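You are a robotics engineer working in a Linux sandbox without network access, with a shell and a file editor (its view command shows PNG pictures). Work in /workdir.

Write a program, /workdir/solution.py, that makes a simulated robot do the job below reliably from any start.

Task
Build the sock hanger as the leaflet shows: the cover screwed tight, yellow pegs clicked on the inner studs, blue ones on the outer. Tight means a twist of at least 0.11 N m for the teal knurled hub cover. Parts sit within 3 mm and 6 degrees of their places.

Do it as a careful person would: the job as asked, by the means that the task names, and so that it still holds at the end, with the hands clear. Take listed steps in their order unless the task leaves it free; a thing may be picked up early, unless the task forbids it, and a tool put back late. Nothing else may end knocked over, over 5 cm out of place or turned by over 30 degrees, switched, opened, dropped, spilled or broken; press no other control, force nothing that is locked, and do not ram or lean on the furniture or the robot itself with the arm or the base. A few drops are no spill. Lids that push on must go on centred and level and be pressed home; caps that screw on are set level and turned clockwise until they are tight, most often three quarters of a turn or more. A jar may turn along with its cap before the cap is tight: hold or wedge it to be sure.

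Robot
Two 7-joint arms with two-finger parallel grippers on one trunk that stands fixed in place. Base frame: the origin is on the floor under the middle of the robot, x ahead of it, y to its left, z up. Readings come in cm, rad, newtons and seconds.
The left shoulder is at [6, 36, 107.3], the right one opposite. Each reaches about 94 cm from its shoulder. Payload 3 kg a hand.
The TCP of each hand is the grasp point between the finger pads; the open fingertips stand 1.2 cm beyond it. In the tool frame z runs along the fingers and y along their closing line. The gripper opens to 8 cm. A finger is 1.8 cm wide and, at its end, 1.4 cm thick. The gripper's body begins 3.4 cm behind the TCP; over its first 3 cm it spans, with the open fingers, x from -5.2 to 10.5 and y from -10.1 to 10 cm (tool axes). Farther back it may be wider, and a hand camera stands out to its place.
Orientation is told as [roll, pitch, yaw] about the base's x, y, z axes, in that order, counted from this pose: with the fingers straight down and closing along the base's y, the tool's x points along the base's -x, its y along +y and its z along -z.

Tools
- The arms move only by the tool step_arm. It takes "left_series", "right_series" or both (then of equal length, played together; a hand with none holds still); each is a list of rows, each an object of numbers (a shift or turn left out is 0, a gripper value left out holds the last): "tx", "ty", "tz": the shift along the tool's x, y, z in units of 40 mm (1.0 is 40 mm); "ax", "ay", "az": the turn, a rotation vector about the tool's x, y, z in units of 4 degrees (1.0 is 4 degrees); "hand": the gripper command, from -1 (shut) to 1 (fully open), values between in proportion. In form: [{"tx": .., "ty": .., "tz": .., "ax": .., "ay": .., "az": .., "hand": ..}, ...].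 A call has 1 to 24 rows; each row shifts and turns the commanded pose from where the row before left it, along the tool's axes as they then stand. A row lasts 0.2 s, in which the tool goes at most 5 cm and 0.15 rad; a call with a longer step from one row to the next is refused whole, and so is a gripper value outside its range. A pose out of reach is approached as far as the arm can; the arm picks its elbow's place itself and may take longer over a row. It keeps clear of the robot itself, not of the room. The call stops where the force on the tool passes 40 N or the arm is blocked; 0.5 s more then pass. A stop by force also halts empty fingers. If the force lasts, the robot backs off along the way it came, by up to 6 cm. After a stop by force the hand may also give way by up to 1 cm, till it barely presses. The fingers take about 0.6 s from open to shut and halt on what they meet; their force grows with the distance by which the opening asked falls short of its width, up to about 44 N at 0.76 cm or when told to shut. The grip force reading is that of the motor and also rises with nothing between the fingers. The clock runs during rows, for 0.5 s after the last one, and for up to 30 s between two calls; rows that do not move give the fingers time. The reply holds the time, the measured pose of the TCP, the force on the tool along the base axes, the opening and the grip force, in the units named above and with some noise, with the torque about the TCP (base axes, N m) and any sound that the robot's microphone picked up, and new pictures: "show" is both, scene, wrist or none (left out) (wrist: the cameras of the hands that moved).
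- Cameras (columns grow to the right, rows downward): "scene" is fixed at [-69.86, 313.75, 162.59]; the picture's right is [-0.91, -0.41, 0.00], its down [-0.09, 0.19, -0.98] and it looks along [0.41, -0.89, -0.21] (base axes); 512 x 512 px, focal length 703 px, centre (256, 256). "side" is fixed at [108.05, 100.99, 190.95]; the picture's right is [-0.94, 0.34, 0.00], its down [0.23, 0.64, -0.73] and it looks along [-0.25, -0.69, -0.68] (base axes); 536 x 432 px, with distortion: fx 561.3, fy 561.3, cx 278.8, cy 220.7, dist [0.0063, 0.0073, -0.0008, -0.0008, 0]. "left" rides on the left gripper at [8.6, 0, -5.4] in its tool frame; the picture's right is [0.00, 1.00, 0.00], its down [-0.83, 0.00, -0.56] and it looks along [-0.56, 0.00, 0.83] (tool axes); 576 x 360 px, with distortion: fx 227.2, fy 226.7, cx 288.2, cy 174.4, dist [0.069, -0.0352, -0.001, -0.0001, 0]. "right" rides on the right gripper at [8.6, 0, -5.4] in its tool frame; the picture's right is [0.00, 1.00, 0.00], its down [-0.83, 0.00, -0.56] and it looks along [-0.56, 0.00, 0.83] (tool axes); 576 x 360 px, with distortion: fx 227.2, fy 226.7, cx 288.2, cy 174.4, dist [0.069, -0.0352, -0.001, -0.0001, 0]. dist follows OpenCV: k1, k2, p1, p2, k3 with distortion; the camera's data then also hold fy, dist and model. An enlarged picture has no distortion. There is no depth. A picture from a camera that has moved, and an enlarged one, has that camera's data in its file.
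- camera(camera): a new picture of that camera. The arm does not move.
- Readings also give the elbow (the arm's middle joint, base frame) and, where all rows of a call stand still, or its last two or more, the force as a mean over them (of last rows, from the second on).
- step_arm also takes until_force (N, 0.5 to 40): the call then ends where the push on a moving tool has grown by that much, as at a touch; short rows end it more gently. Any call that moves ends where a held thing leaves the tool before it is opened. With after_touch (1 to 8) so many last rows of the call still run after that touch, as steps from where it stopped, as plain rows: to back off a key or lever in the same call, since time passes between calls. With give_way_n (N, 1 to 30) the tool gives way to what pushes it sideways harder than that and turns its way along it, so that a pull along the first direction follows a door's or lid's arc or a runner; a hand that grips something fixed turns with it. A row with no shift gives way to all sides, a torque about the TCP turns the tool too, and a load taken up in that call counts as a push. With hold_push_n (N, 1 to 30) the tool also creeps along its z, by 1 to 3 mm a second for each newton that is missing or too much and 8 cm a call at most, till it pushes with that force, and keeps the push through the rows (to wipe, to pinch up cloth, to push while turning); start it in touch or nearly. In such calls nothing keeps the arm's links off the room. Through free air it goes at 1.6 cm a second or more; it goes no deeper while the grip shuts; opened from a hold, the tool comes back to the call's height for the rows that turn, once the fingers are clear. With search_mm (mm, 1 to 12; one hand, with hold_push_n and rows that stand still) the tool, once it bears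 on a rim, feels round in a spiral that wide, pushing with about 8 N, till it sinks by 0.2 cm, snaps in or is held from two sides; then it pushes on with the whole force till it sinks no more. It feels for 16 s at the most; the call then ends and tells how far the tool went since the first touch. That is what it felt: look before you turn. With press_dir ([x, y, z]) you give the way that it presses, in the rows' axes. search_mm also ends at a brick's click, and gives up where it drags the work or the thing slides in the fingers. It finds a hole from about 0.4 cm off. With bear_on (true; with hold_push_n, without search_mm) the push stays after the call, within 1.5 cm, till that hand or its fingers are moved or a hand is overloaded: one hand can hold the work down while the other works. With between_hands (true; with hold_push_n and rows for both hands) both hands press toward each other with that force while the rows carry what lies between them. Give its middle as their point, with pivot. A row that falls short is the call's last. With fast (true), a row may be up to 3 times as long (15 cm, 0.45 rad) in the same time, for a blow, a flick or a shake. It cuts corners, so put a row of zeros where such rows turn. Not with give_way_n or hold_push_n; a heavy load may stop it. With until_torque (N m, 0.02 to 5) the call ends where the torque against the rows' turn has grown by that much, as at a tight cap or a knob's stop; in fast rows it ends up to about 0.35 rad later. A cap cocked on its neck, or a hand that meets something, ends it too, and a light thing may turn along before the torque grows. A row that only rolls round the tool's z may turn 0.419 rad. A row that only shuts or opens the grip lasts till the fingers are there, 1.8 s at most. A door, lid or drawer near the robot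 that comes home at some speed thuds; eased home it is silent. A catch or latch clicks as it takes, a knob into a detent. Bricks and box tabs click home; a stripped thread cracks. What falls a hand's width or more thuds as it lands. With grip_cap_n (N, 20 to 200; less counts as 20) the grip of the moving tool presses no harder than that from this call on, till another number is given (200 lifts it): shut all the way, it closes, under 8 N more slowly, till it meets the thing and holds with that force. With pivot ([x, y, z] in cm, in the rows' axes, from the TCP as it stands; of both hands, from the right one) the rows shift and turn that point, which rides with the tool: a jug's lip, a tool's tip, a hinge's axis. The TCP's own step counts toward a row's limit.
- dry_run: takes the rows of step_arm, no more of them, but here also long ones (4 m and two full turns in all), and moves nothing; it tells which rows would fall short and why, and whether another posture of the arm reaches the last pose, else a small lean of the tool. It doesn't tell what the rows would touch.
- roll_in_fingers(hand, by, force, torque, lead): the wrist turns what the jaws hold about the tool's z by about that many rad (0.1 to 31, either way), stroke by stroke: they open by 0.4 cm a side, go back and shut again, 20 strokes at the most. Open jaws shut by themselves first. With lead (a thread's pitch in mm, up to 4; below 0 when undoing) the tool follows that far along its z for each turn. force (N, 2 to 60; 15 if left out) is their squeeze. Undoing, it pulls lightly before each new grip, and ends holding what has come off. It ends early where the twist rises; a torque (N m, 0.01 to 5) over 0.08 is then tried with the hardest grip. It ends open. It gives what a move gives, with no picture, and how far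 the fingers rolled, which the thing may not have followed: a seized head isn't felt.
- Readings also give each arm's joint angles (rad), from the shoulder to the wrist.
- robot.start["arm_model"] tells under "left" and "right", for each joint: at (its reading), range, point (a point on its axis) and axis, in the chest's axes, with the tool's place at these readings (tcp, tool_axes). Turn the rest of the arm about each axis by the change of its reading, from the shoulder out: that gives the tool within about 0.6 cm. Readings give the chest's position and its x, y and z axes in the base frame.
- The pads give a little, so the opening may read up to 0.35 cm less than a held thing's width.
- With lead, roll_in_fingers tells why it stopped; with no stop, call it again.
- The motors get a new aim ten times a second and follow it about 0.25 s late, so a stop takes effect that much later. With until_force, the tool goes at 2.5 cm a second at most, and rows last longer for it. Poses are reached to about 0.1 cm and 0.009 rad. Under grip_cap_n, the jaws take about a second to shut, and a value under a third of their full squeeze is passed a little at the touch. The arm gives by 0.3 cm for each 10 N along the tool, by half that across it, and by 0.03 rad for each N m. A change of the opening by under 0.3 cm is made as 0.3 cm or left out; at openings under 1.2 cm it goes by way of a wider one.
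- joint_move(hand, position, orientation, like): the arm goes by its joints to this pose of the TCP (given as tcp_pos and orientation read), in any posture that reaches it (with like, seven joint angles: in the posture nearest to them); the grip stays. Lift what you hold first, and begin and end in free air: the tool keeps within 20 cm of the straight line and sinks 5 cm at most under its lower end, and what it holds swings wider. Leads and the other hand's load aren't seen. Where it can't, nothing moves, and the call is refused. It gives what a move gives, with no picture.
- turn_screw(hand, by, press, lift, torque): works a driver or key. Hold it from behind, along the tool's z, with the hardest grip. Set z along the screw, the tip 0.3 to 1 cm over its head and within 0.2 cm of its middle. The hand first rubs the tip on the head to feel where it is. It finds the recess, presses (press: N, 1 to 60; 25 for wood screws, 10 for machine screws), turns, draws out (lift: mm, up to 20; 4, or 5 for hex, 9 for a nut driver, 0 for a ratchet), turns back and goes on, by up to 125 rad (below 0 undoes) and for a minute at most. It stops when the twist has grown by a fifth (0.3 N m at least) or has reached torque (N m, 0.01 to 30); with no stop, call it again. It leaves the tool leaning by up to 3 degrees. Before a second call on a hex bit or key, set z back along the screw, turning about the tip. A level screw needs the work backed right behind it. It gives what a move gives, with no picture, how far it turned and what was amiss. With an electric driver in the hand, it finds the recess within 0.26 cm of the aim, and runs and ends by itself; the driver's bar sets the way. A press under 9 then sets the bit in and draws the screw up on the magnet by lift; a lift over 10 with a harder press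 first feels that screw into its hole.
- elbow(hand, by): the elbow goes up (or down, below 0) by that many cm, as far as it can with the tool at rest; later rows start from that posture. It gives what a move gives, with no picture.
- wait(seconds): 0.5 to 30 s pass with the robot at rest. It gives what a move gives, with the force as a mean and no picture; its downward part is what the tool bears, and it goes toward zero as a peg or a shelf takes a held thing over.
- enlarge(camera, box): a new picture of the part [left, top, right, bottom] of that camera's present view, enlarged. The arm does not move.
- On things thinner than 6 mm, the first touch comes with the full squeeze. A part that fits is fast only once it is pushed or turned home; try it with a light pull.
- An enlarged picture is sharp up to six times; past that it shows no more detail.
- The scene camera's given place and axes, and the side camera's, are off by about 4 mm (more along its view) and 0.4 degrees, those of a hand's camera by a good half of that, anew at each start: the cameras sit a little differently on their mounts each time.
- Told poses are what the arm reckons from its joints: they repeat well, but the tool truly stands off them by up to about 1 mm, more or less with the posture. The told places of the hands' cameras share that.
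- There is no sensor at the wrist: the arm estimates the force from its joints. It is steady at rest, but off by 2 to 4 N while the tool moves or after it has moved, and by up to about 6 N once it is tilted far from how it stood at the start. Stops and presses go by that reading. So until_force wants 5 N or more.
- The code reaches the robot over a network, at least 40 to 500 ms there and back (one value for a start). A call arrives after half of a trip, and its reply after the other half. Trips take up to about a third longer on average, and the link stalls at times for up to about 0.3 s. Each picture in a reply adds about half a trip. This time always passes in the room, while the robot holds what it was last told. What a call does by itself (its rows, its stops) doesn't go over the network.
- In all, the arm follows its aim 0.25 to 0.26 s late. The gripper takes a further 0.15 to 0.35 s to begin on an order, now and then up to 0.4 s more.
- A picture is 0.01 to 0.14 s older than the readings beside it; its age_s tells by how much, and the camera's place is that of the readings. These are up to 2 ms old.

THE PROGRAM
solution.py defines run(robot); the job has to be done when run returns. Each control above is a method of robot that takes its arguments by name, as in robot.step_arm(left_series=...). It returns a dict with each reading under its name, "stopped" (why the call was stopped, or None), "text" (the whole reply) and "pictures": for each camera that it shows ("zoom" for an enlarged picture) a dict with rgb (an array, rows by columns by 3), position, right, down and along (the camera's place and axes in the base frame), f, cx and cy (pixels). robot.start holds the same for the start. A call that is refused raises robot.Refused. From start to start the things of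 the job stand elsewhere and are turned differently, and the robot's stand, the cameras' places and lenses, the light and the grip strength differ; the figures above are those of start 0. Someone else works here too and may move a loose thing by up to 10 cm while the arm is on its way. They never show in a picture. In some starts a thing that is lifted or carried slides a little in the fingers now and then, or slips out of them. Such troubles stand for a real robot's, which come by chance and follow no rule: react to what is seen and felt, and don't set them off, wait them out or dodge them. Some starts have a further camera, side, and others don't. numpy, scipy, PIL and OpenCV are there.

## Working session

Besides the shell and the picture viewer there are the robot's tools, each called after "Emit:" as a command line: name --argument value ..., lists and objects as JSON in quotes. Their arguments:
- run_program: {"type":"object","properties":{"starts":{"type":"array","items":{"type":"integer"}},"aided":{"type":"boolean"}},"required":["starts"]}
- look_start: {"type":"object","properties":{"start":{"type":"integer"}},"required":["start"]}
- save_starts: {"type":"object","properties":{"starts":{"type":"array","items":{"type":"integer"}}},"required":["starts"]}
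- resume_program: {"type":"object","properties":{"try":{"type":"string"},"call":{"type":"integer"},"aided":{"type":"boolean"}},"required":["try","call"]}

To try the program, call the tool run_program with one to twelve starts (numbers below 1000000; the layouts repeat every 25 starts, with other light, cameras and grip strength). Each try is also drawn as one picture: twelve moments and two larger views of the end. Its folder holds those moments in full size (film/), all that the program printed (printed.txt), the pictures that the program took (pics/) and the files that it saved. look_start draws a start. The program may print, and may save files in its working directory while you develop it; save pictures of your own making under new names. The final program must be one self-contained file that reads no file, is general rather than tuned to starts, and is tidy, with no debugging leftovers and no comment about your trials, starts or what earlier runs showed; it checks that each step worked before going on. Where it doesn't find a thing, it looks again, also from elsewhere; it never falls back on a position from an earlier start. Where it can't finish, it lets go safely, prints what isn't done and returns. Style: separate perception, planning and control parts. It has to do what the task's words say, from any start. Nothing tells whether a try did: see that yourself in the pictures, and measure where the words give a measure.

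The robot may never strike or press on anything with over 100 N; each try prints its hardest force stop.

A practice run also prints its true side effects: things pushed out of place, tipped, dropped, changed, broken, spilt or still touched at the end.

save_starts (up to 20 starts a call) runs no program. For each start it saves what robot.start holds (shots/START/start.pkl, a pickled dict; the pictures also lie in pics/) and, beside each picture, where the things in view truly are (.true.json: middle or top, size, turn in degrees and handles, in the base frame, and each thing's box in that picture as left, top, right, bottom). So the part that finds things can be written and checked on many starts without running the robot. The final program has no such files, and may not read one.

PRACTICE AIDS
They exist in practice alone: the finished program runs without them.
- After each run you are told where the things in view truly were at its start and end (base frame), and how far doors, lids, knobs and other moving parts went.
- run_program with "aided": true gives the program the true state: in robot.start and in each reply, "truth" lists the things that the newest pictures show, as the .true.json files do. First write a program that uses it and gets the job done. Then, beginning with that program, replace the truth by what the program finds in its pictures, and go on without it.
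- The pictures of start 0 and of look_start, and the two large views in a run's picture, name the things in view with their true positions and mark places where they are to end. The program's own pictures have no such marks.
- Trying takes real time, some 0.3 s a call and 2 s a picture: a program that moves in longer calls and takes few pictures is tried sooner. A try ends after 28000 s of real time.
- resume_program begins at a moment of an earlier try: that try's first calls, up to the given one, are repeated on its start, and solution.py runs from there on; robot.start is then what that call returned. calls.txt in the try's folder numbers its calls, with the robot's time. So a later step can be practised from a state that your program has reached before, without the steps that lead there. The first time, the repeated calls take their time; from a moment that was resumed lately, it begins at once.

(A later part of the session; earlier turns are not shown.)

```bash
cd /workdir; cat src/45_plan.py
```

```text
# ============================================================================
# Planning
# ============================================================================

FINGERS_DOWN = np.diag([-1.0, 1.0, -1.0])
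CAMERA_IN_TOOL = frame((8.6, 0, -5.4), np.array([[0, 1, 0], [-0.8267, 0, -0.5626], [-0.5626, 0, 0.8267]]).T)
ALL_ROUND = np.radians(np.arange(0, 360, 15))
ARM_HOLD, KNOB_HOLD, PEG_HOLD = 3.3, 2.0, 4.7


def tool_pose(position, yaw, lean=0.0):
    """Fingers down, the camera on the side opposite to `yaw`; a lean lifts the camera's side."""
    return frame(position, rotation((0, 0, yaw)) @ rotation((0, lean, 0)) @ FINGERS_DOWN)


def tool_angles(pose):
    """The yaw and the lean of a tool pose."""
    yaw = math.atan2(-pose[0, 1], pose[1, 1])
    return yaw, math.atan2(-heading(yaw) @ pose[:2, 2], -pose[2, 2])


def vantage(point, yaw, lean, distance):
    """The tool pose from which the camera looks straight at a point."""
    camera = tool_pose((0, 0, 0), yaw, lean) @ CAMERA_IN_TOOL
    return tool_pose(point - apply(camera, (0, 0, distance)), yaw, lean)


class Reach:
    """Where one arm can put its tool."""

    def __init__(self, shoulder):
        self.shoulder = shoulder
        self.sign = math.copysign(1.0, shoulder[1])

    def bearing(self, position):
        return math.atan2(position[1] - self.shoulder[1], position[0] - self.shoulder[0])

    def middle_yaw(self, position):
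        """The tool's yaw at which the last joint stands in the middle of its range."""
        return self.bearing(position) - 0.785 * self.sign

    def wrist_turn(self, pose):
        return wrap(tool_angles(pose)[0] - self.middle_yaw(pose[:3, 3]))

    def slack(self, pose):
        """How many cm are left before the arm is stretched."""
        flange = pose[:3, 3] - 20.7 * pose[:3, 2] - self.shoulder
        along = flange @ pose[:3, 2]
        return 71.9 - math.hypot(math.sqrt(max(flange @ flange - along ** 2, 0.0)) - 8.8, along)

    def strain(self, pose):
        """A cost that grows toward the arm's limits and is infinite beyond them."""
        slack, turn, (yaw, lean) = self.slack(pose), abs(self.wrist_turn(pose)), tool_angles(pose)
        steepest = 1.4 if abs(wrap(yaw - self.bearing(pose[:3, 3]))) < 1.9 else 0.75
        if slack < 0.9 or turn > 2.72 or not -0.6 < lean < steepest or abs(pose[2, 1]) > 0.4:
            return math.inf
        return 0.4 * max(3.5 - slack, 0) + 2 * max(turn - 2.4, 0)

    def drawn_in(self, pose, slack=1.5):
        """The pose, moved toward the shoulder as far as it takes to reach it."""
        toward = self.shoulder[:2] - pose[:2, 3]
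        for _ in range(200):
            if self.slack(pose) >= slack:
                break
            pose = shifted(pose, *(0.2 * toward / np.linalg.norm(toward)))
        return pose

    def path(self, start, goal, step):
        """Poses from start to goal, turning the wrist the way that its range allows."""
        (yaw0, lean0), (yaw1, lean1) = tool_angles(start), tool_angles(goal)
        turn = self.wrist_turn(goal) - self.wrist_turn(start) + self.middle_yaw(goal[:3, 3]) - self.middle_yaw(start[:3, 3])
        rolls = [rotvec(tool_pose(p[:3, 3], *tool_angles(p))[:3, :3].T @ p[:3, :3]) for p in (start, goal)]
        shift = goal[:3, 3] - start[:3, 3]
        angle = math.hypot(turn, lean1 - lean0) + np.linalg.norm(rolls[1] - rolls[0])
        count = max(1, math.ceil(np.linalg.norm(shift) / step), math.ceil(angle / min(0.14, 0.06 * step)))
        slack = min(self.slack(start), self.slack(goal), 1.8) - 0.3
        while True:
            poses = [self.drawn_in(tool_pose(start[:3, 3] + t * shift, yaw0 + t * turn, lean0 + t * (lean1 - lean0))
                                   @ frame(axes=rotation(rolls[0] + t * (rolls[1] - rolls[0]))), slack)
                     for t in np.arange(1, count + 1) / count]
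            if all(gap(a, b)[0] < 4.9 for a, b in zip([start] + poses, poses)):
                return poses
            count += 2


class Terrain:
    """The heights of the table and of some things on it, each widened by a margin."""

    def __init__(self, bench, things, margin):
        pieces = []
        for thing in things:
            if thing.upright:
                pieces += [(points[:, 2].max(), points) for points in (apply(thing.pose, p) for p in thing.shape.pieces)]
                continue
            for points in (apply(thing.pose, skin) for skin in thing.shape.skins):
                levels = np.linspace(points[:, 2].min(), points[:, 2].max(), 6)
                pieces += [(high, points[points[:, 2] >= low]) for low, high in zip(levels, levels[1:])]
        heights = np.zeros(MAP_SIZE, np.float32)
        for top, points in sorted(pieces, key=lambda piece: piece[0]):
            map_paint(heights, hull_of(points), float(top - bench.table))
        self.table = bench.table
        self.heights = cv2.dilate(np.maximum(heights, bench.backdrop), map_disc(2 * margin + 0.1))

    def clearance(self, points):
        return float((points[:, 2] - self.table - map_value(self.heights, points)).min())

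    def admits(self, tool, opening):
        """Whether the gripper has room at this pose."""
        return self.clearance(apply(tool, gripper_cloud(opening))) > 0.1

    def bare(self, points):
        return not map_value(self.heights, points).any()

    def elbow_room(self):
        """A map of the distance to the nearest thing."""
        return MAP_CELL * cv2.distanceTransform((self.heights == 0).astype(np.uint8), cv2.DIST_L2, 5)


class Grip:
    """A way to hold a part: the tool's pose in the part's frame, the jaws' opening before and their width on it.

    `release` is the pose in which the part is let go, seen from the one in which it comes to rest.
    """

    def __init__(self, pose, opening, width, cost=0.0, release=np.eye(4)):
        self.pose, self.opening, self.width, self.cost, self.release = pose, opening, width, cost, release

    def at_start(self, thing):
        return thing.squared @ self.pose

    def at_goal(self, goal):
        return goal @ self.release @ self.pose


def tip_height(lean):
    """How far the TCP stands above the lowest corner of the fingertips."""
    return FINGERTIP * math.cos(lean) + FINGER_HALF * abs(math.sin(lean))


def by_corner(point, yaw, lean, side):
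    """The tool's pose that puts a corner of the fingertips at a point: the camera's side (1) or the other (-1)."""
    return tool_pose(point - apply(tool_pose((0, 0, 0), yaw, lean), (side * FINGER_HALF, 0, FINGERTIP)), yaw, lean)


def side_grip(along=ARM_HOLD, yaw=0.0, lean=0.0, cost=0.0):
    return Grip(tool_pose((along, 0, 0.55 + tip_height(lean)), yaw, lean), 2.4, 1.33, cost)


def stud_grip(yaw, lean):
    corner = np.append(0.45 * heading(yaw) + (STUDS["yellow"], 0), ARM_SIDE + 0.12)
    return Grip(by_corner(corner, yaw, lean, -1), 2.2, 0.5, 3 + 6 * lean)


def righting_grip(side):
    """The inner stud of an arm that lies on its side; let go nearly upright, the arm tips onto its foot."""
    corner, edge = np.array([STUDS["yellow"], -0.15 * side, ARM_SIDE + 0.12]), frame((0, -0.68 * side, 0))
    return Grip(by_corner(corner, side * math.pi / 2, 1.42, -1), 2.2, 0.5, 2, edge @ roll_frame(0.45 * side) @ inverse(edge))


def raising_grip(yaw, lean):
    """The head of a lying peg, taken so that the tool stays over the table when the peg is stood up."""
    corner = np.append(-0.37 * heading(yaw), 5.05)
    return Grip(by_corner(corner, yaw, lean, 1), *((2.8, 1.6) if abs(math.sin(yaw)) > 0.5 else (2.5, 1.2)), 2 * lean)


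def lying_grip(spine, quarter, place, yaw, lean, opening, width, cost):
    """A grip from above on a long part that is rolled by so many quarter turns; `place` is seen from its middle."""
    tool = tool_pose((*place, tip_height(lean) - 0.35), yaw, lean)
    return Grip(spine @ roll_frame(quarter * math.pi / 2) @ tool, opening, width, cost + 5 * lean)


def knob_grip(yaw, lean=0.0):
    return Grip(tool_pose((0, 0, KNOB_HOLD + 0.5 * abs(lean)), yaw, lean), 4.6, 3.08, 8 * abs(lean))


LEANS, BOTH_WAYS, CROSSWISE = (0.0, 0.2, 0.4), (0.0, math.pi), (math.pi / 2, -math.pi / 2)
PEG_GRIPS = [Grip(tool_pose((0, 0, PEG_HOLD), yaw, lean), 2.7, 1.65, 8 * abs(lean))
             for yaw in CROSSWISE for lean in np.arange(-0.3, 0.51, 0.05)]
PEG_GRIPS += [Grip(tool_pose((0, 0, PEG_HOLD), yaw), 2.3, 1.14, 2.0) for yaw in BOTH_WAYS]
FIT_GRIPS = {"arm": [side_grip()], "cover": [knob_grip(yaw) for yaw in ALL_ROUND], "yellow": PEG_GRIPS, "blue": PEG_GRIPS}
UPENDING_GRIPS = dict.fromkeys(STUDS, [raising_grip(yaw, lean) for yaw in BOTH_WAYS + CROSSWISE for lean in (1.2, 1.3)])
UPENDING_GRIPS["arm"] = [righting_grip(side) for side in (1, -1)]
CARRY_GRIPS = {
    "hub": [Grip(tool_pose((0, 0, 1.75 + tip_height(lean)), yaw, lean), 2.6, 0.72, 8 * lean)
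            for yaw in ALL_ROUND for lean in (0.0, 0.1, 0.2, 0.3, 0.4)],
    "cover": [knob_grip(yaw, lean) for yaw in ALL_ROUND for lean in (0.0, 0.15, 0.3, 0.45)],
    "arm": UPENDING_GRIPS["arm"]
    + [side_grip(along, yaw, lean, abs(along - ARM_MIDDLE) / 4 + 5 * lean)
       for along in (ARM_MIDDLE, 3.3, 8.6, 1.0, 11.0) for yaw in BOTH_WAYS for lean in LEANS]
    + [stud_grip(yaw, lean) for yaw in ALL_ROUND for lean in np.arange(0.1, 0.75, 0.07)]
    + [lying_grip(ARM_SPINE, quarter, (along, 0), yaw, lean, 2.4, 1.25, abs(along) / 4)
       for quarter in (1, 3) for along in (-2.3, 1.6, 3.6, -4.8) for yaw in BOTH_WAYS for lean in LEANS],
}
CARRY_GRIPS.update(dict.fromkeys(STUDS, (
    PEG_GRIPS + UPENDING_GRIPS["blue"]
    + [Grip(tool_pose((0, 0, PEG_HOLD + 0.3), yaw, lean), 2.3, 1.14, 2 + 8 * lean) for yaw in BOTH_WAYS for lean in (0.2, 0.4)]
    + [lying_grip(PEG_SPINE, quarter, (along, 0), yaw, lean, width + 1.2, width, cost)
       for quarter in range(4) for along, width, cost in ((1.2, 1.2 if quarter % 2 else 1.6, 0), (-2.9, 1.25, 1))
       for yaw in BOTH_WAYS for lean in LEANS]
    + [lying_grip(PEG_SPINE, quarter, (0, across), yaw, lean, 7.8, PEG_TOP - 0.05, 2 + abs(across))
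       for quarter in range(4) for across in (0, 0.45, -0.45) for yaw in CROSSWISE for lean in LEANS])))
# The knob of the screwed-on cover, held so that the gripper's body lies between two spokes and
# the camera rides above the pegs.
HANGER_GRIPS = [Grip(tool_pose((0, 0, ARM_SIDE + 2.2), k * math.pi / 3, 0.13), 4.6, 3.08) for k in range(SPOKES)]
STRAIGHTENING_GRIPS = [Grip(tool_pose((along, 0, 0.92 + tip_height(lean)), yaw, lean), 3.4, 1.33, cost + 5 * lean)
                       for along, cost in ((11.0, 0), (8.6, 0.3), (5.0, 2)) for yaw in BOTH_WAYS for lean in LEANS]


class Transfer:
    """A plan: this hand takes that thing by this grip and brings it to the goal."""

    def __init__(self, cost, hand, thing, grip, goal, spoke):
        self.cost, self.hand, self.thing, self.grip, self.goal, self.spoke = cost, hand, thing, grip, goal, spoke


def approaches(hands, thing, grips, terrain):
    """The hands and grips that can take a thing from above, each with the tool's pose."""
    for hand, grip in itertools.product(hands, grips):
        tool = grip.at_start(thing)
        if tool[2, 2] < -0.7 and hand.reach.strain(tool) < math.inf and terrain.admits(tool, grip.opening):
            yield hand, grip, tool


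def plan_transfer(hands, thing, grips, goals, at_start, at_goal):
    """The cheapest way to bring a thing to one of the goals, given as (pose, cost, spoke); None if there is none."""
    options = []
    for hand, grip, start in approaches(hands, thing, grips, at_start):
        turn = hand.reach.wrist_turn(start)
        cost = grip.cost + hand.misgivings[grip] + hand.reach.strain(start) + 0.1 * abs(turn - hand.reach.wrist_turn(hand.pose))
        for goal, extra, spoke in goals:
            end = grip.at_goal(goal)
            total = cost + extra + hand.reach.strain(end)
            if total < math.inf:
                options.append(Transfer(total + 0.15 * abs(hand.reach.wrist_turn(end) - turn), hand, thing, grip, goal, spoke))
    options.sort(key=lambda option: option.cost)
    return next((option for option in options if at_goal.admits(option.grip.at_goal(option.goal), option.grip.opening)), None)


def cheapest(plans):
    return min(filter(None, plans), key=lambda plan: plan.cost, default=None)


def plan_fitting(bench, hand, thing):
    """How to bring a loose part to a vacant place of the hanger, or None."""
    if bench.astray(thing):
        return None
    goals = []
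    around = Terrain(bench, bench.others(thing), 0.6)
    for spoke in bench.vacant(thing.kind):
        seat = bench.seat(thing.kind, spoke)
        if thing.kind == "cover":
            goals += [(seat @ flat_frame(0, 0, 0, yaw), 0.0, spoke) for yaw in ALL_ROUND[::3]]
        elif thing.kind == "arm" and around.bare(apply(seat, ARM.cloud)):
            goals.append((seat, 0.05 * thing.distance_to(bench.hub.middle), spoke))
        elif thing.kind in STUDS and depth_in(bench.top, seat[:2, 3]) > 1.0 and around.bare(apply(seat, ring(0.8, 0))):
            goals += [(seat @ flat_frame(0, 0, 0, yaw), 0.0, spoke) for yaw in BOTH_WAYS]
    at_start = Terrain(bench, bench.things(thing), 0.2)
    at_goal = at_start if thing.kind in STUDS else around
    return plan_transfer([hand], thing, FIT_GRIPS[thing.kind], goals, at_start, at_goal)


def lies(thing):
    """The ways to put a thing down, each with the grips that are to take it next: upright, or else as it lies."""
    yield frame(-apply(inverse(thing.pose), thing.middle) * (1, 1, 0)), FIT_GRIPS[thing.kind]
    if thing.kind in SPINES and thing.squared[2, 2] < 0.5:
        own = SPINES[thing.kind][0]
        spine = thing.squared @ own
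        pose = roll_frame(math.atan2(spine[2, 1], spine[2, 2])) @ inverse(own)
        yield shifted(pose, z=-apply(pose, thing.shape.corners)[:, 2].min()), UPENDING_GRIPS[thing.kind]


def free_spots(bench, thing, lie, hand, grips):
    """Places, as goals, where a thing is out of the way and the hand can take it again by one of these grips."""
    around = Terrain(bench, bench.things(thing), 1.0)
    shunned = [(pose[:3, 3], STAR_RADIUS + 2.5) for pose in (bench.site, bench.hub.pose)]
    shunned += [(other.middle, 12.0) for other in bench.strays() + bench.hunches if other is not thing]
    centres, radii = np.array([centre[:2] for centre, _ in shunned]), np.array([radius for _, radius in shunned])
    places = [(0.1 * math.dist(place, thing.middle[:2]) + 0.5 * max(10 - depth_in(bench.top, place), 0), place)
              for place in grid(np.arange(56.0, 84.0, 3.0), np.arange(-54.0, 55.0, 3.0))]
    for cost, place in sorted(places, key=lambda item: item[0]):
        for yaw in ALL_ROUND[::24 if thing.kind == "cover" else 3]:
            there = Thing(thing.kind, flat_frame(*place, bench.table, yaw) @ lie)
            points = footprint([there])
            if ((np.linalg.norm(points[:, None, :2] - centres, axis=2) > radii).all() and around.bare(points)
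                    and min(depth_in(bench.top, point) for point in hull_of(points)) > 2.5
                    and any(hand.reach.strain(tool) < 0.3 for _, _, tool in approaches([hand], there, grips, around))):
                yield there.pose, cost, None


def plan_aside(bench, hands, fitter, thing, grips):
    """How to lay a loose thing where it is out of the way and the fitting hand can take it; None if there is no way."""
    terrain = Terrain(bench, bench.things(thing), 0.2)
    if any(approaches(hands, thing, grips, terrain)):
        for lie, next_grips in lies(thing):
            spots = list(itertools.islice(free_spots(bench, thing, lie, fitter, next_grips), 200 if bench.astray(thing) else 60))
            plan = plan_transfer(hands, thing, grips, spots, terrain, terrain)
            if plan:
                return plan
    return None


def hindrances(bench, hands, thing):
    """The fewest things that have to give way before a part can be taken; the hub stands for the whole hanger."""
    movable = {other: Terrain(bench, [other], 0.2) for other in bench.loose
               if other is not thing and math.dist(other.middle, thing.middle) < 22}
    movable[bench.hub] = Terrain(bench, bench.hanger(), 0.2)
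    fixed = Terrain(bench, filter(None, [bench.board]), 0.2)
    options = [[other for other, terrain in movable.items() if not terrain.admits(tool, grip.opening)]
               for _, grip, tool in approaches(hands, thing, CARRY_GRIPS[thing.kind], fixed)]
    return min(options, key=lambda option: len(option) + 1.5 * (bench.hub in option), default=[])


def site_cost(bench, left, right, pose, room):
    """How ill a pose of the hub suits the work that is left; `room` maps the distance to what must stay."""
    centre = pose[:3, 3]
    spare, inside = map_value(room, centre) - STAR_RADIUS, depth_in(bench.top, centre)
    if spare < 0.7 or inside < 9:
        return math.inf
    knob = tool_pose(centre + (ARM_SIDE + KNOB_HOLD) * UP, right.middle_yaw(centre))
    cost = 2 * max(2.5 - spare, 0) + 0.5 * max(STAR_RADIUS - 1 - inside, 0) + 3 * right.strain(knob)
    cost += sum(left.strain(pose @ spoke_frame(k) @ FIT_GRIPS["arm"][0].pose) for k in bench.vacant("arm"))
    return cost


def standing_room(bench):
    """The distance to the things that are not to be moved out of the way."""
    return Terrain(bench, filter(None, [bench.board]), 0).elbow_room()


def hanger_points(bench, pose):
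    """Points all over the hanger if its hub were at this pose."""
    return apply(pose @ inverse(bench.hub.pose), footprint(bench.hanger()))


def plan_site(bench, left, right):
    """The pose of the hub at which both hands can work on the hanger and it has room to turn, or None."""
    room = standing_room(bench)
    around = Terrain(bench, bench.others(), 1.0)
    now = bench.hub.pose
    sites = []
    for x, y in itertools.product(np.arange(60.0, 73.0), np.arange(-8.0, 20.0)):
        crowd = sum(np.clip(STAR_RADIUS + 1 - thing.distance_to((x, y)), 0, 12) * (0.04 if thing.kind == "arm" else 0.2)
                    for thing in bench.loose)
        poses = [flat_frame(x, y, now[2, 3], yaw) for yaw in np.radians(np.arange(0, 60, 5))]
        costs = [site_cost(bench, left, right, pose, room) for pose in poses]
        if min(costs) < math.inf:
            sites.append((min(costs) + crowd + 0.02 * math.dist((x, y), now[:2, 3]), poses[int(np.argmin(costs))]))
    options = []
    for cost, site in sorted(sites, key=lambda site: site[0])[:30]:
        for k in range(SPOKES):
            pose = site @ flat_frame(0, 0, 0, k * math.pi / 3)
            points = hanger_points(bench, pose)
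            overhang = max(-min(depth_in(bench.top, p) for p in hull_of(points)), 0)
            turn = abs(wrap(yaw_of(pose) - yaw_of(now)))
            options.append((cost + site_cost(bench, left, right, pose, room) + 0.3 * turn + 0.2 * overhang
                            + 3 * (not around.bare(points)), pose))
    cost, pose = min(options, key=lambda option: option[0], default=(math.inf, None))
    return pose if cost < math.inf else None


def obstacles(bench, goal):
    """The loose things that lie where the hanger is to go, or on its way if it has loose arms and must stay low."""
    now = bench.hub.pose
    turn, shift = wrap(yaw_of(goal) - yaw_of(now)), goal[:3, 3] - now[:3, 3]
    shares = np.linspace(0, 1, 25) if bench.filled and bench.vacant("cover") else [1.0]
    points = np.vstack([hanger_points(bench, shifted(now @ flat_frame(0, 0, 0, t * turn), *(t * shift))) for t in shares])
    return [thing for thing in bench.loose if not Terrain(bench, [thing], 0.8).bare(points)]


def plan_carrying(bench, hands, goals):
    """How to bring the hub, with all that is on it, to one of the goals; None if there is no way."""
    terrain = Terrain(bench, bench.others(), 0.4)
    grips = CARRY_GRIPS["hub"] if bench.vacant("cover") else HANGER_GRIPS
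    return plan_transfer(hands, bench.hub, grips, goals, terrain, terrain)


def plan_shelters(bench, thing):
    """Poses of the hub, as goals, at which the hanger leaves room to take a part."""
    room, now = Terrain(bench, bench.others(), 0).elbow_room(), bench.hub.pose
    return [(flat_frame(*place, now[2, 3], yaw_of(now)), 0.1 * math.dist(place, now[:2, 3]), None)
            for place in grid(np.arange(60.0, 77.0, 2.0), np.arange(-10.0, 42.0, 2.0))
            if map_value(room, place) > STAR_RADIUS + 1.3 and depth_in(bench.top, place) > 13
            and thing.distance_to(place) > STAR_RADIUS + 8]


def plan_turn(bench, hand, kind):
    """The pose to which to turn the hanger so that many vacant studs of a kind come within reach, or None."""
    def easy(seat):
        tools = [seat @ tool_pose((0, 0, PEG_HOLD), yaw) for yaw in CROSSWISE]
        return depth_in(bench.top, seat[:2, 3]) > 2 and min(map(hand.reach.strain, tools)) < 0.3

    def merit(pose):
        counts = {colour: sum(easy(pose @ seat_frame(colour, k)) for k in bench.vacant(colour)) for colour in STUDS}
        return 10 * counts[kind] + sum(counts.values()) - 0.2 * gap(bench.hub.pose, pose)[1]

    around = Terrain(bench, bench.loose, 0.8)
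    poses = [bench.hub.pose @ flat_frame(0, 0, 0, angle) for angle in np.radians(np.arange(-175, 180, 10)) if abs(angle) > 0.2]
    for pose in sorted((pose for pose in poses if around.bare(hanger_points(bench, pose))), key=merit, reverse=True):
        turned = copy.copy(bench)
        turned.hub = Thing("hub", pose)
        plan = cheapest(plan_fitting(turned, hand, thing) for thing in bench.supply(kind))
        if plan and hand.reach.strain(plan.grip.at_goal(plan.goal)) < 0.6 and depth_in(bench.top, plan.goal[:2, 3]) > 2:
            return pose
    return None


def plan_straightening(bench, hands, spoke):
    """How to pinch a fitted arm, or None."""
    arm, terrain = Thing("arm", bench.seat("arm", spoke)), Terrain(bench, bench.things(), 0.2)
    return plan_transfer(hands, arm, STRAIGHTENING_GRIPS, [(arm.pose, 0.0, spoke)], terrain, terrain)


def plan_view(bench, reach, pose, opening):
    """A pose for a picture, drawn in and raised as far as it has to be."""
    terrain = Terrain(bench, bench.things(), 1.2)
    pose = reach.drawn_in(pose)
    return reach.drawn_in(shifted(pose, z=max(0.5 - terrain.clearance(apply(pose, gripper_cloud(opening))), 0)))


def plan_route(reach, start, goal, points, terrain):
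    """Waypoints up, across and down that keep the tool's points above the terrain."""
    level = max(pose[2, 3] + 0.9 - terrain.clearance(apply(pose, points)) for pose in [start] + reach.path(start, goal, 1.2))
    route = [shifted(pose, z=level - pose[2, 3]) for pose in (start, goal) if level > pose[2, 3] + 0.05]
    return route + [goal]
```

```bash
cd /workdir; cat src/50_control.py src/55_handling.py
```

```text
# ============================================================================
# Control
# ============================================================================

FULL_OPENING = 8.0


class Mishap(Exception):
    """A step did not go as planned; the table has to be looked over again."""


class Load:
    """A thing in the jaws, with its pose in the tool's frame."""

    def __init__(self, thing, held, grip):
        self.thing, self.held, self.grip = thing, held, grip


class Hand:
    """One arm with its gripper and camera; `misgivings` make the grips dearer that have lately ended in a mishap."""

    # How far (cm) the tool gives way outward for each newton with which it presses down.
    GIVE = 0.013

    def __init__(self, rig, side):
        self.rig, self.side = rig, side
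        start = rig.reading
        self.reach = Reach(np.array(start["chest position"]) + start["arm_model"][side]["point"][0])
        self.lens = start["pictures"][side]
        self.mount, self.calibrated = np.zeros(6), False
        self.bias, self.offset, self.skew = np.zeros(3), np.zeros(3), np.eye(3)
        self.load = self.last_grip = None
        self.misgivings = collections.Counter()

    def read(self, name):
        return self.rig.reading[f"{self.side}_{name}"]

    @property
    def position(self):
        return self.read("tcp_pos") + self.offset + self.bias

    @property
    def pose(self):
        """The tool's pose as read, brought in line with the camera's place in the last picture."""
        turn = Rotation.from_euler("xyz", self.read("orientation")).as_matrix()
        return frame(self.position, self.skew @ turn @ FINGERS_DOWN)

    @property
    def width(self):
        return self.read("grip_width")

    @property
    def push(self):
        """The force with which the tool presses down."""
        return self.read("force")[2]

    @property
    def twisted(self):
        """Whether the upper arm has rolled so far that the shoulder's joints may run out of range."""
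        return abs(self.read("joint angles")[2]) > 1.0

    @property
    def holding(self):
        return abs(self.width - self.load.grip.width) < 0.3

    @property
    def load_pose(self):
        return self.pose @ self.load.held

    def tool_for(self, pose):
        """The tool's pose that puts the load at this pose."""
        return pose @ inverse(self.load.held)

    def step(self, rows, **options):
        """Plays rows; tells whether nothing stopped them and none fell short."""
        reply = self.rig.call("step_arm", **{f"{self.side}_series": rows}, **options)
        return not reply["stopped"] and "out of reach" not in reply["text"]

    def move(self, *goals, step=4.5, opening=None, **options):
        """Goes through the poses by `step` cm a row, halting at each; tells whether nothing stopped it."""
        poses = [self.pose]
        for goal in goals:
            poses += self.reach.path(poses[-1], goal, step) + [goal]
        poses.pop()
        for first in range(1, len(poses), 24):
            rows, last = [], poses[first - 1]
            for pose in poses[first:first + 24]:
                change = inverse(last) @ pose
                values = np.concatenate([change[:3, 3] / 4, np.degrees(rotvec(change[:3, :3])) / 4])
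                rows.append(dict(zip(("tx", "ty", "tz", "ax", "ay", "az"), map(float, values))))
                if opening is not None:
                    rows[-1]["hand"] = 2 * opening / FULL_OPENING - 1
                last = pose
            if not self.step(rows, **options):
                return False
        return True

    def shift_rows(self, shift, count):
        shift = self.pose[:3, :3].T @ shift / (4 * count)
        return [dict(zip(("tx", "ty", "tz"), map(float, shift)))] * count

    def nudge(self, x=0.0, y=0.0, z=0.0, step=0.5):
        """Shifts the commanded pose along the base axes, whatever the tool bears on."""
        count = min(max(1, math.ceil(math.hypot(x, y, z) / step)), 23)
        return self.step(self.shift_rows((x, y, z), count) + [{}])

    def lower(self, pose):
        """Goes gently down to a pose, or till the load bears on something."""
        if not self.move(pose, step=0.4, until_force=9):
            self.nudge(z=max(self.push - 2, 0) / 30)

    def settle(self, pose):
        """Brings the load to a pose as closely as the arm can."""
        if not self.move(self.tool_for(pose), step=1.5):
            raise Mishap(f"the {self.load.thing.kind} part cannot be brought to its place")
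        for _ in range(4):
            error = pose[:3, 3] - self.load_pose[:3, 3]
            if math.hypot(*error[:2]) < 0.055 and abs(error[2]) < 0.08:
                break
            self.nudge(*(0.7 * error))

    def screw(self, angle, push, torque):
        """Turns the tool clockwise about its axis while pressing down, at most till the twist has grown by `torque`."""
        give = self.GIVE * push * heading(self.reach.bearing(self.position))
        self.step(self.shift_rows((*-give, 0), 2) + [{}] * 2, hold_push_n=push)
        count = min(math.ceil(abs(angle) / 0.05), 24)
        if self.step([{"az": math.degrees(angle) / (4 * count)}] * count, hold_push_n=push, until_torque=torque):
            self.nudge(*give, max(self.push - 2, 0) / 20)

    def untwist(self, pose):
        """Goes to a pose in free air by the joints, in the posture with the elbow straight up."""
        out = pose[:2, 3] - self.reach.shoulder[:2]
        like = [-self.reach.sign * math.atan2(out[1], out[0]), 0.2, 0.0, 2.0, 0.0, 1.0, -1.0]
        self.rig.call("joint_move", hand=self.side, position=pose[:3, 3].tolist(),
                      orientation=[0.0, 0.0, tool_angles(pose)[0]], like=like)

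    def open(self, opening):
        self.step([{"hand": 2 * opening / FULL_OPENING - 1}])

    def view_of(self, picture):
        view = View(dict(picture, position=picture["position"] + self.bias), self.mount)
        view.tool = view.told @ inverse(CAMERA_IN_TOOL)
        view.blockers = [(Shape(screens=gripper_pieces(self.width)), view.tool)]
        self.offset = self.offset + view.tool[:3, 3] - self.position
        self.skew = rotation(rotvec(view.tool[:3, :3] @ self.pose[:3, :3].T @ self.skew))
        return view

    def picture(self):
        return self.view_of(self.rig.call("camera", camera=self.side)["pictures"][self.side])

    def close_up(self, points, border=0.5):
        """An enlarged picture that holds these points."""
        camera = self.pose @ CAMERA_IN_TOOL
        wide = View(dict(self.lens, position=camera[:3, 3], right=camera[:3, 0], down=camera[:3, 1],
                         along=camera[:3, 2]), self.mount)
        pixels = np.clip(wide.project(points), 0, wide.size)
        half = np.ptp(pixels, axis=0) / 2 + border * wide.scale(np.mean(points, axis=0))
        half = wide.size / 2 * np.clip((2 * half / wide.size).max(), 1 / 6, 1)
        middle = np.clip((pixels.min(0) + pixels.max(0)) / 2, half, wide.size - half)
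        corners = [int(v) for v in np.concatenate([middle - half, middle + half]).round()]
        return self.view_of(self.rig.call("enlarge", camera=self.side, box=corners)["pictures"]["zoom"])


class Rig:
    """The robot with its latest readings."""

    def __init__(self, robot):
        self.robot, self.reading = robot, dict(robot.start)
        self.left, self.right = self.hands = Hand(self, "left"), Hand(self, "right")

    def call(self, name, **arguments):
        try:
            reply = getattr(self.robot, name)(**arguments)
        except self.robot.Refused as refusal:
            raise Mishap(f"the robot refused a call: {refusal}") from None
        self.reading.update(reply)
        return reply

    def heard(self, sound):
        return any(line.startswith("heard") and sound in line for line in self.reading["text"].splitlines())


class Sighting:
    """How a kind of part is looked for close up: how far off it may be, and what counts as seen."""

    def __init__(self, spans, sigma, least):
        self.spans, self.sigma, self.least = spans, sigma, least

    def fit(self, shape, pose, view, basis, blockers=()):
        start = search_pose(shape, pose, [view], self.spans, 0.11, blockers, basis)
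        fits = [fit_pose(shape, start, [view], self.sigma, blockers=blockers, basis=basis)]
        if fits[0].support < 0.8:
            fits.append(fit_pose(shape, pose, [view], self.sigma, blockers=blockers, basis=basis))
        return max(fits, key=lambda fit: fit.support)


# A resting part may be off along the table; a held one slides between the pads and tips about their line.
RESTING = {
    "hub": Sighting((0.9, 0.9, 0, 0, 0, 0.1), (1, 1, 0.25, 0, 0, 0.2), 0.55),
    "arm": Sighting((0.7, 0.7, 0, 0, 0, 0.08), (2, 2, 0.05, 0, 0, 0.3), 0.62),
    "cover": Sighting((0.9, 0.9, 0, 0, 0, 0), ROUND, 0.55),
    **dict.fromkeys(STUDS, Sighting((0.7, 0.7, 0, 0, 0, 0.1), (1, 1, 0.05, 0.01, 0.01, 0.2), 0.5)),
}
HELD = Sighting((0.55, 0, 0.33, 0, 0.2, 0), (0.3, 0.1, 0.12, 0.01, 0.08, 0.015), 0.45)


class Handler:
    """Looking at things, taking them and putting them down."""

    # Camera places over the table as (x, y to the hand's own side); the later rounds look from elsewhere.
    SURVEY_ROUNDS = (((82, 21), (65, 21)), ((80, 42), (70, 42), (70, 4)), ((80, 10), (74, 30), (62, 8)))
    SURVEY_HEIGHT, HOVER = 108.0, 5.5

    def __init__(self, robot):
        self.rig, self.bench = Rig(robot), Bench()
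        self.setbacks = 0

    def fitter(self, kind):
        return self.rig.left if kind == "arm" else self.rig.right

    # Getting about

    def travel(self, hand, goal, opening=None):
        """Goes to a pose over whatever stands in the way, by way of the parking place if the posture needs it."""
        bench, carried = self.bench, hand.load and hand.load.thing
        points = gripper_cloud(round(max(hand.width, opening or 0) + 0.1, 1))
        if carried:
            own = hanger_points(bench, np.eye(4)) if carried is bench.hub else carried.shape.cloud
            points = np.vstack([points, apply(hand.load.held, own)])
        terrain = Terrain(bench, bench.things(carried), 1.2)
        self.make_way(hand)
        if hand.twisted and not carried:
            self.park(hand)
        for _ in range(2):
            route = plan_route(hand.reach, hand.pose, goal, points, terrain)
            arrived = hand.move(*route, step=3.5 if carried else 4.5, opening=opening)
            if carried:
                self.check_grip(hand)
            if arrived:
                return
            if self.rig.reading["stopped"] or carried is bench.hub:
                break
            self.park(hand)
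        raise Mishap(f"the {hand.side} hand did not get to where it was sent")

    def rise(self, hand, level):
        if hand.position[2] < level:
            hand.move(shifted(hand.pose, z=level - hand.position[2]), step=3)

    def park(self, hand):
        place = np.array([58.0, 64.0 * hand.reach.sign, self.SURVEY_HEIGHT - 6])
        pose = tool_pose(place, hand.reach.middle_yaw(place) - 0.6 * hand.reach.sign)
        if np.linalg.norm(hand.position - place) > 3:
            self.rise(hand, place[2] - 8)
            hand.move(pose)
        if abs(hand.read("joint angles")[2]) > 0.5 or np.linalg.norm(hand.position - place) > 3:
            hand.untwist(pose)

    def make_way(self, hand):
        for other in self.rig.hands:
            if other is not hand:
                self.park(other)

    def face(self, hand, point, turn, lean, distance, opening):
        """Points the camera at a point, the wrist turned so far from its middle, and a little otherwise after a setback."""
        yaw = hand.reach.middle_yaw(point) + turn * hand.reach.sign + (0.0, 0.15, -0.3, 0.3, -0.15)[self.setbacks % 5]
        pose = shifted(vantage(point, yaw, lean, distance), *heading(yaw))
        self.travel(hand, plan_view(self.bench, hand.reach, pose, opening), opening)

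    # Looking

    def survey_views(self, places):
        views = []
        for hand in sorted(self.rig.hands, key=lambda hand: abs(hand.position[1])):
            self.make_way(hand)
            self.rise(hand, self.SURVEY_HEIGHT - 14)
            for x, y in places:
                hand.move(vantage(np.array([x, y * hand.reach.sign, self.SURVEY_HEIGHT]), math.pi, 0.6, 0), opening=FULL_OPENING)
                views.append(hand.picture())
        return views

    def take_stock(self):
        """Finds the hub and all parts that are still to be fitted; from more places while some are missing or mishaps recur."""
        bench, views, untouched = self.bench, [], not any(hand.last_grip for hand in self.rig.hands)
        for count, places in enumerate(self.SURVEY_ROUNDS, 1):
            views += self.survey_views(places)
            if count >= min(self.setbacks, len(self.SURVEY_ROUNDS)) and bench.read(Survey(views, bench.table), untouched):
                return
        if bench.hub is None:
            raise Mishap("the hub is not to be seen")

    def examine(self, hunch):
        """Looks at a glimpsed part from three sides to find out how it lies."""
        bench, spot = self.bench, np.append(hunch.middle[:2], self.bench.table)
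        if bench.missing(hunch.kind):
            hand = min(self.rig.hands, key=lambda hand: math.dist(hand.reach.shoulder, spot) - 6 * (hand is self.fitter(hunch.kind)))
            half, views = 8 if hunch.kind == "arm" else 6, []
            for turn in (1.9, 0.0, -1.9):
                self.face(hand, spot + UP, turn, 0.15, 22, FULL_OPENING)
                views.append(hand.close_up(spot + box(-half, half, -half, half, 1, 1), 0))
            known = [thing for thing in bench.things() if thing not in bench.hunches]
            fit = Scan(views, hunch, known, bench.table).fit()
            if fit.support > 0.55 and fit.count > 150:
                bench.admit(Thing(hunch.kind, fit.pose))
        bench.hunches.remove(hunch)

    def overview(self):
        """Finds how the covered hanger is turned and how its arms lie."""
        bench, hand = self.bench, self.rig.right
        self.travel(hand, hand.reach.drawn_in(vantage(bench.hub.pose[:3, 3], math.pi, 0.6, 27)), FULL_OPENING)
        view = hand.close_up(apply(bench.hub.pose, ring(STAR_RADIUS, 1)), 0.5)
        self.locate_cover(view)
        if not bench.read_hanger(view):
            raise Mishap("the hanger does not look as it should")

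    def locate(self, thing, view, blockers=()):
        """Corrects the pose of a resting thing from a close picture."""
        if thing is self.bench.hub and not self.bench.vacant("cover"):
            self.locate_cover(view)
            return
        sighting, basis = RESTING[thing.kind], inverse(thing.pose) @ frame(thing.middle)
        fit = sighting.fit(thing.shape, thing.pose, view, basis, self.bench.blockers(thing) + list(blockers))
        if fit.support < sighting.least:
            self.bench.forget(thing)
            self.bench.doubts.append(thing.middle)
            raise Mishap(f"the {thing.kind} part is not where it was")
        thing.pose = fit.pose

    def locate_cover(self, view):
        cover = self.bench.read_cover(view)
        if cover is None:
            self.bench.filled.discard(("cover", 0))
            raise Mishap("the cover is not where it was")
        return cover

    def locate_load(self, hand):
        """Corrects the pose of the load in the jaws; returns it as something that hides what lies behind."""
        load = hand.load
        points = apply(load.held, load.thing.shape.corners)
        view = hand.close_up(apply(hand.pose, points[points[:, 0] > -4]), 0.7)
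        fit = HELD.fit(load.thing.shape, view.tool @ load.held, view, inverse(load.held))
        if fit.support < HELD.least:
            raise Mishap(f"the {load.thing.kind} part has shifted in the jaws")
        load.held = inverse(view.tool) @ fit.pose
        return [(load.thing.shape, fit.pose)]

    def calibrate(self, hand):
        """Finds how the camera sits on its mount, from pictures of the hub from four sides."""
        hub = self.bench.hub
        views, poses = [], []
        for turn, lean in ((1.9, 0.0), (0.5, -0.25), (-0.9, 0.0), (-2.1, 0.45)):
            self.face(hand, hub.pose[:3, 3] + UP, turn, lean, 16, 5.0)
            views.append(hand.close_up(hub.corners, 0.9))
            self.locate(hub, views[-1])
            poses.append(hub.pose)
        mount, hub.pose = fit_mount(HUB, poses, views, hand.mount)
        if rate_pose(HUB, hub.pose, views, self.bench.blockers(hub)).support < 0.65:
            raise Mishap("the pictures of the hub do not agree")
        if any(other.calibrated for other in self.rig.hands):
            hand.bias = hand.bias + (0, 0, self.bench.table - hub.pose[2, 3])
            hub.pose = shifted(hub.pose, z=self.bench.table - hub.pose[2, 3])
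        self.bench.table, hand.mount, hand.calibrated = hub.pose[2, 3], mount, True

    # Taking and putting down

    def check_grip(self, hand):
        if not hand.holding:
            raise Mishap(f"the {hand.load.thing.kind} part is not in the jaws")

    def approach(self, plan):
        """Goes over the thing and looks at it close up; tells whether the plan still holds."""
        hand, thing, grip = plan.hand, plan.thing, plan.grip
        hand.last_grip, before = grip, thing.pose
        self.travel(hand, shifted(grip.at_start(thing), z=self.HOVER), grip.opening)
        self.locate(thing, hand.close_up(thing.corners, 0.9))
        distance, angle = gap(before, thing.pose)
        return distance < 0.9 and angle < 0.12 and hand.reach.slack(grip.at_start(thing)) > 0.4

    def take(self, planner):
        """Grips a thing as planned, planning anew if it lies otherwise than thought; returns the plan, if there is one."""
        for plan in itertools.islice(iter(planner, None), 4):
            if self.approach(plan):
                self.close_on(plan.hand, plan.thing, plan.grip)
                return plan
        return None

    def close_on(self, hand, thing, grip):
        target = grip.at_start(thing)
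        self.bench.forget(thing)
        if not hand.move(shifted(target, z=2.5), target, step=1.5, until_force=11):
            raise Mishap(f"the fingers met something over the {thing.kind} part")
        error = target[:3, 3] - hand.position
        if np.linalg.norm(error) > 0.16:
            hand.nudge(*(0.8 * error))
        hand.open(0)
        hand.load = Load(thing, inverse(hand.pose) @ thing.squared, grip)
        self.check_grip(hand)

    def let_go(self, hand, lift=3.5):
        opening = min(max(hand.load.grip.opening, hand.width + 1.0), FULL_OPENING)
        hand.load = None
        hand.open(opening)
        hand.move(shifted(hand.pose, z=lift), step=2)

    def put_down(self, hand, goal):
        """Puts the load down at a pose and looks whether it has stayed there."""
        thing, tool = hand.load.thing, hand.tool_for(goal @ hand.load.grip.release)
        self.travel(hand, shifted(tool, z=0.8))
        hand.lower(shifted(tool, z=-0.03))
        thing.pose = goal
        if thing is not self.bench.hub:
            self.bench.loose.append(thing)
        self.let_go(hand, self.HOVER)
        self.locate(thing, hand.close_up(thing.corners, 0.9))

    def set_down(self, hand):
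        """Lowers whatever is in the jaws till it bears on something, and lets go."""
        if hand.width > 0.2:
            hand.lower(shifted(hand.pose, z=min(self.bench.table + 1.5 - hand.position[2], 0)))
        self.let_go(hand)

    def unload(self, hand):
        """Lays a loose part in a sound grip aside; anything else is let go where it is."""
        thing, grip = hand.load.thing, hand.load.grip
        try:
            if hand.holding and thing is not self.bench.hub and self.bench.missing(thing.kind):
                hand.move(shifted(hand.pose, z=4), step=2)
                thing.pose = hand.pose @ inverse(grip.pose)
                plan = plan_aside(self.bench, [hand], self.fitter(thing.kind), thing, [grip])
                if plan:
                    self.put_down(hand, plan.goal)
        finally:
            if hand.load:
                self.set_down(hand)

    def transfer(self, planner):
        """Takes a thing and puts it down as planned; tells whether there was a way."""
        plan = self.take(planner)
        if plan:
            self.put_down(plan.hand, plan.goal)
        return plan is not None

    def set_aside(self, thing):
        """Lays a loose thing where it is out of the way and within easy reach; tells whether there was a way."""
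        return self.transfer(lambda: plan_aside(self.bench, self.rig.hands, self.fitter(thing.kind), thing, CARRY_GRIPS[thing.kind]))

    def carry_hanger(self, goals):
        """Brings the hanger to one of the goals; tells whether there was a way. What leant on it has to be examined anew."""
        bench = self.bench
        leaning = [thing for thing in bench.crowd() if bench.astray(thing)]
        if not self.transfer(lambda: plan_carrying(bench, self.rig.hands, goals)):
            return False
        for thing in leaning:
            bench.forget(thing)
            bench.hunches.append(thing)
        return True
```

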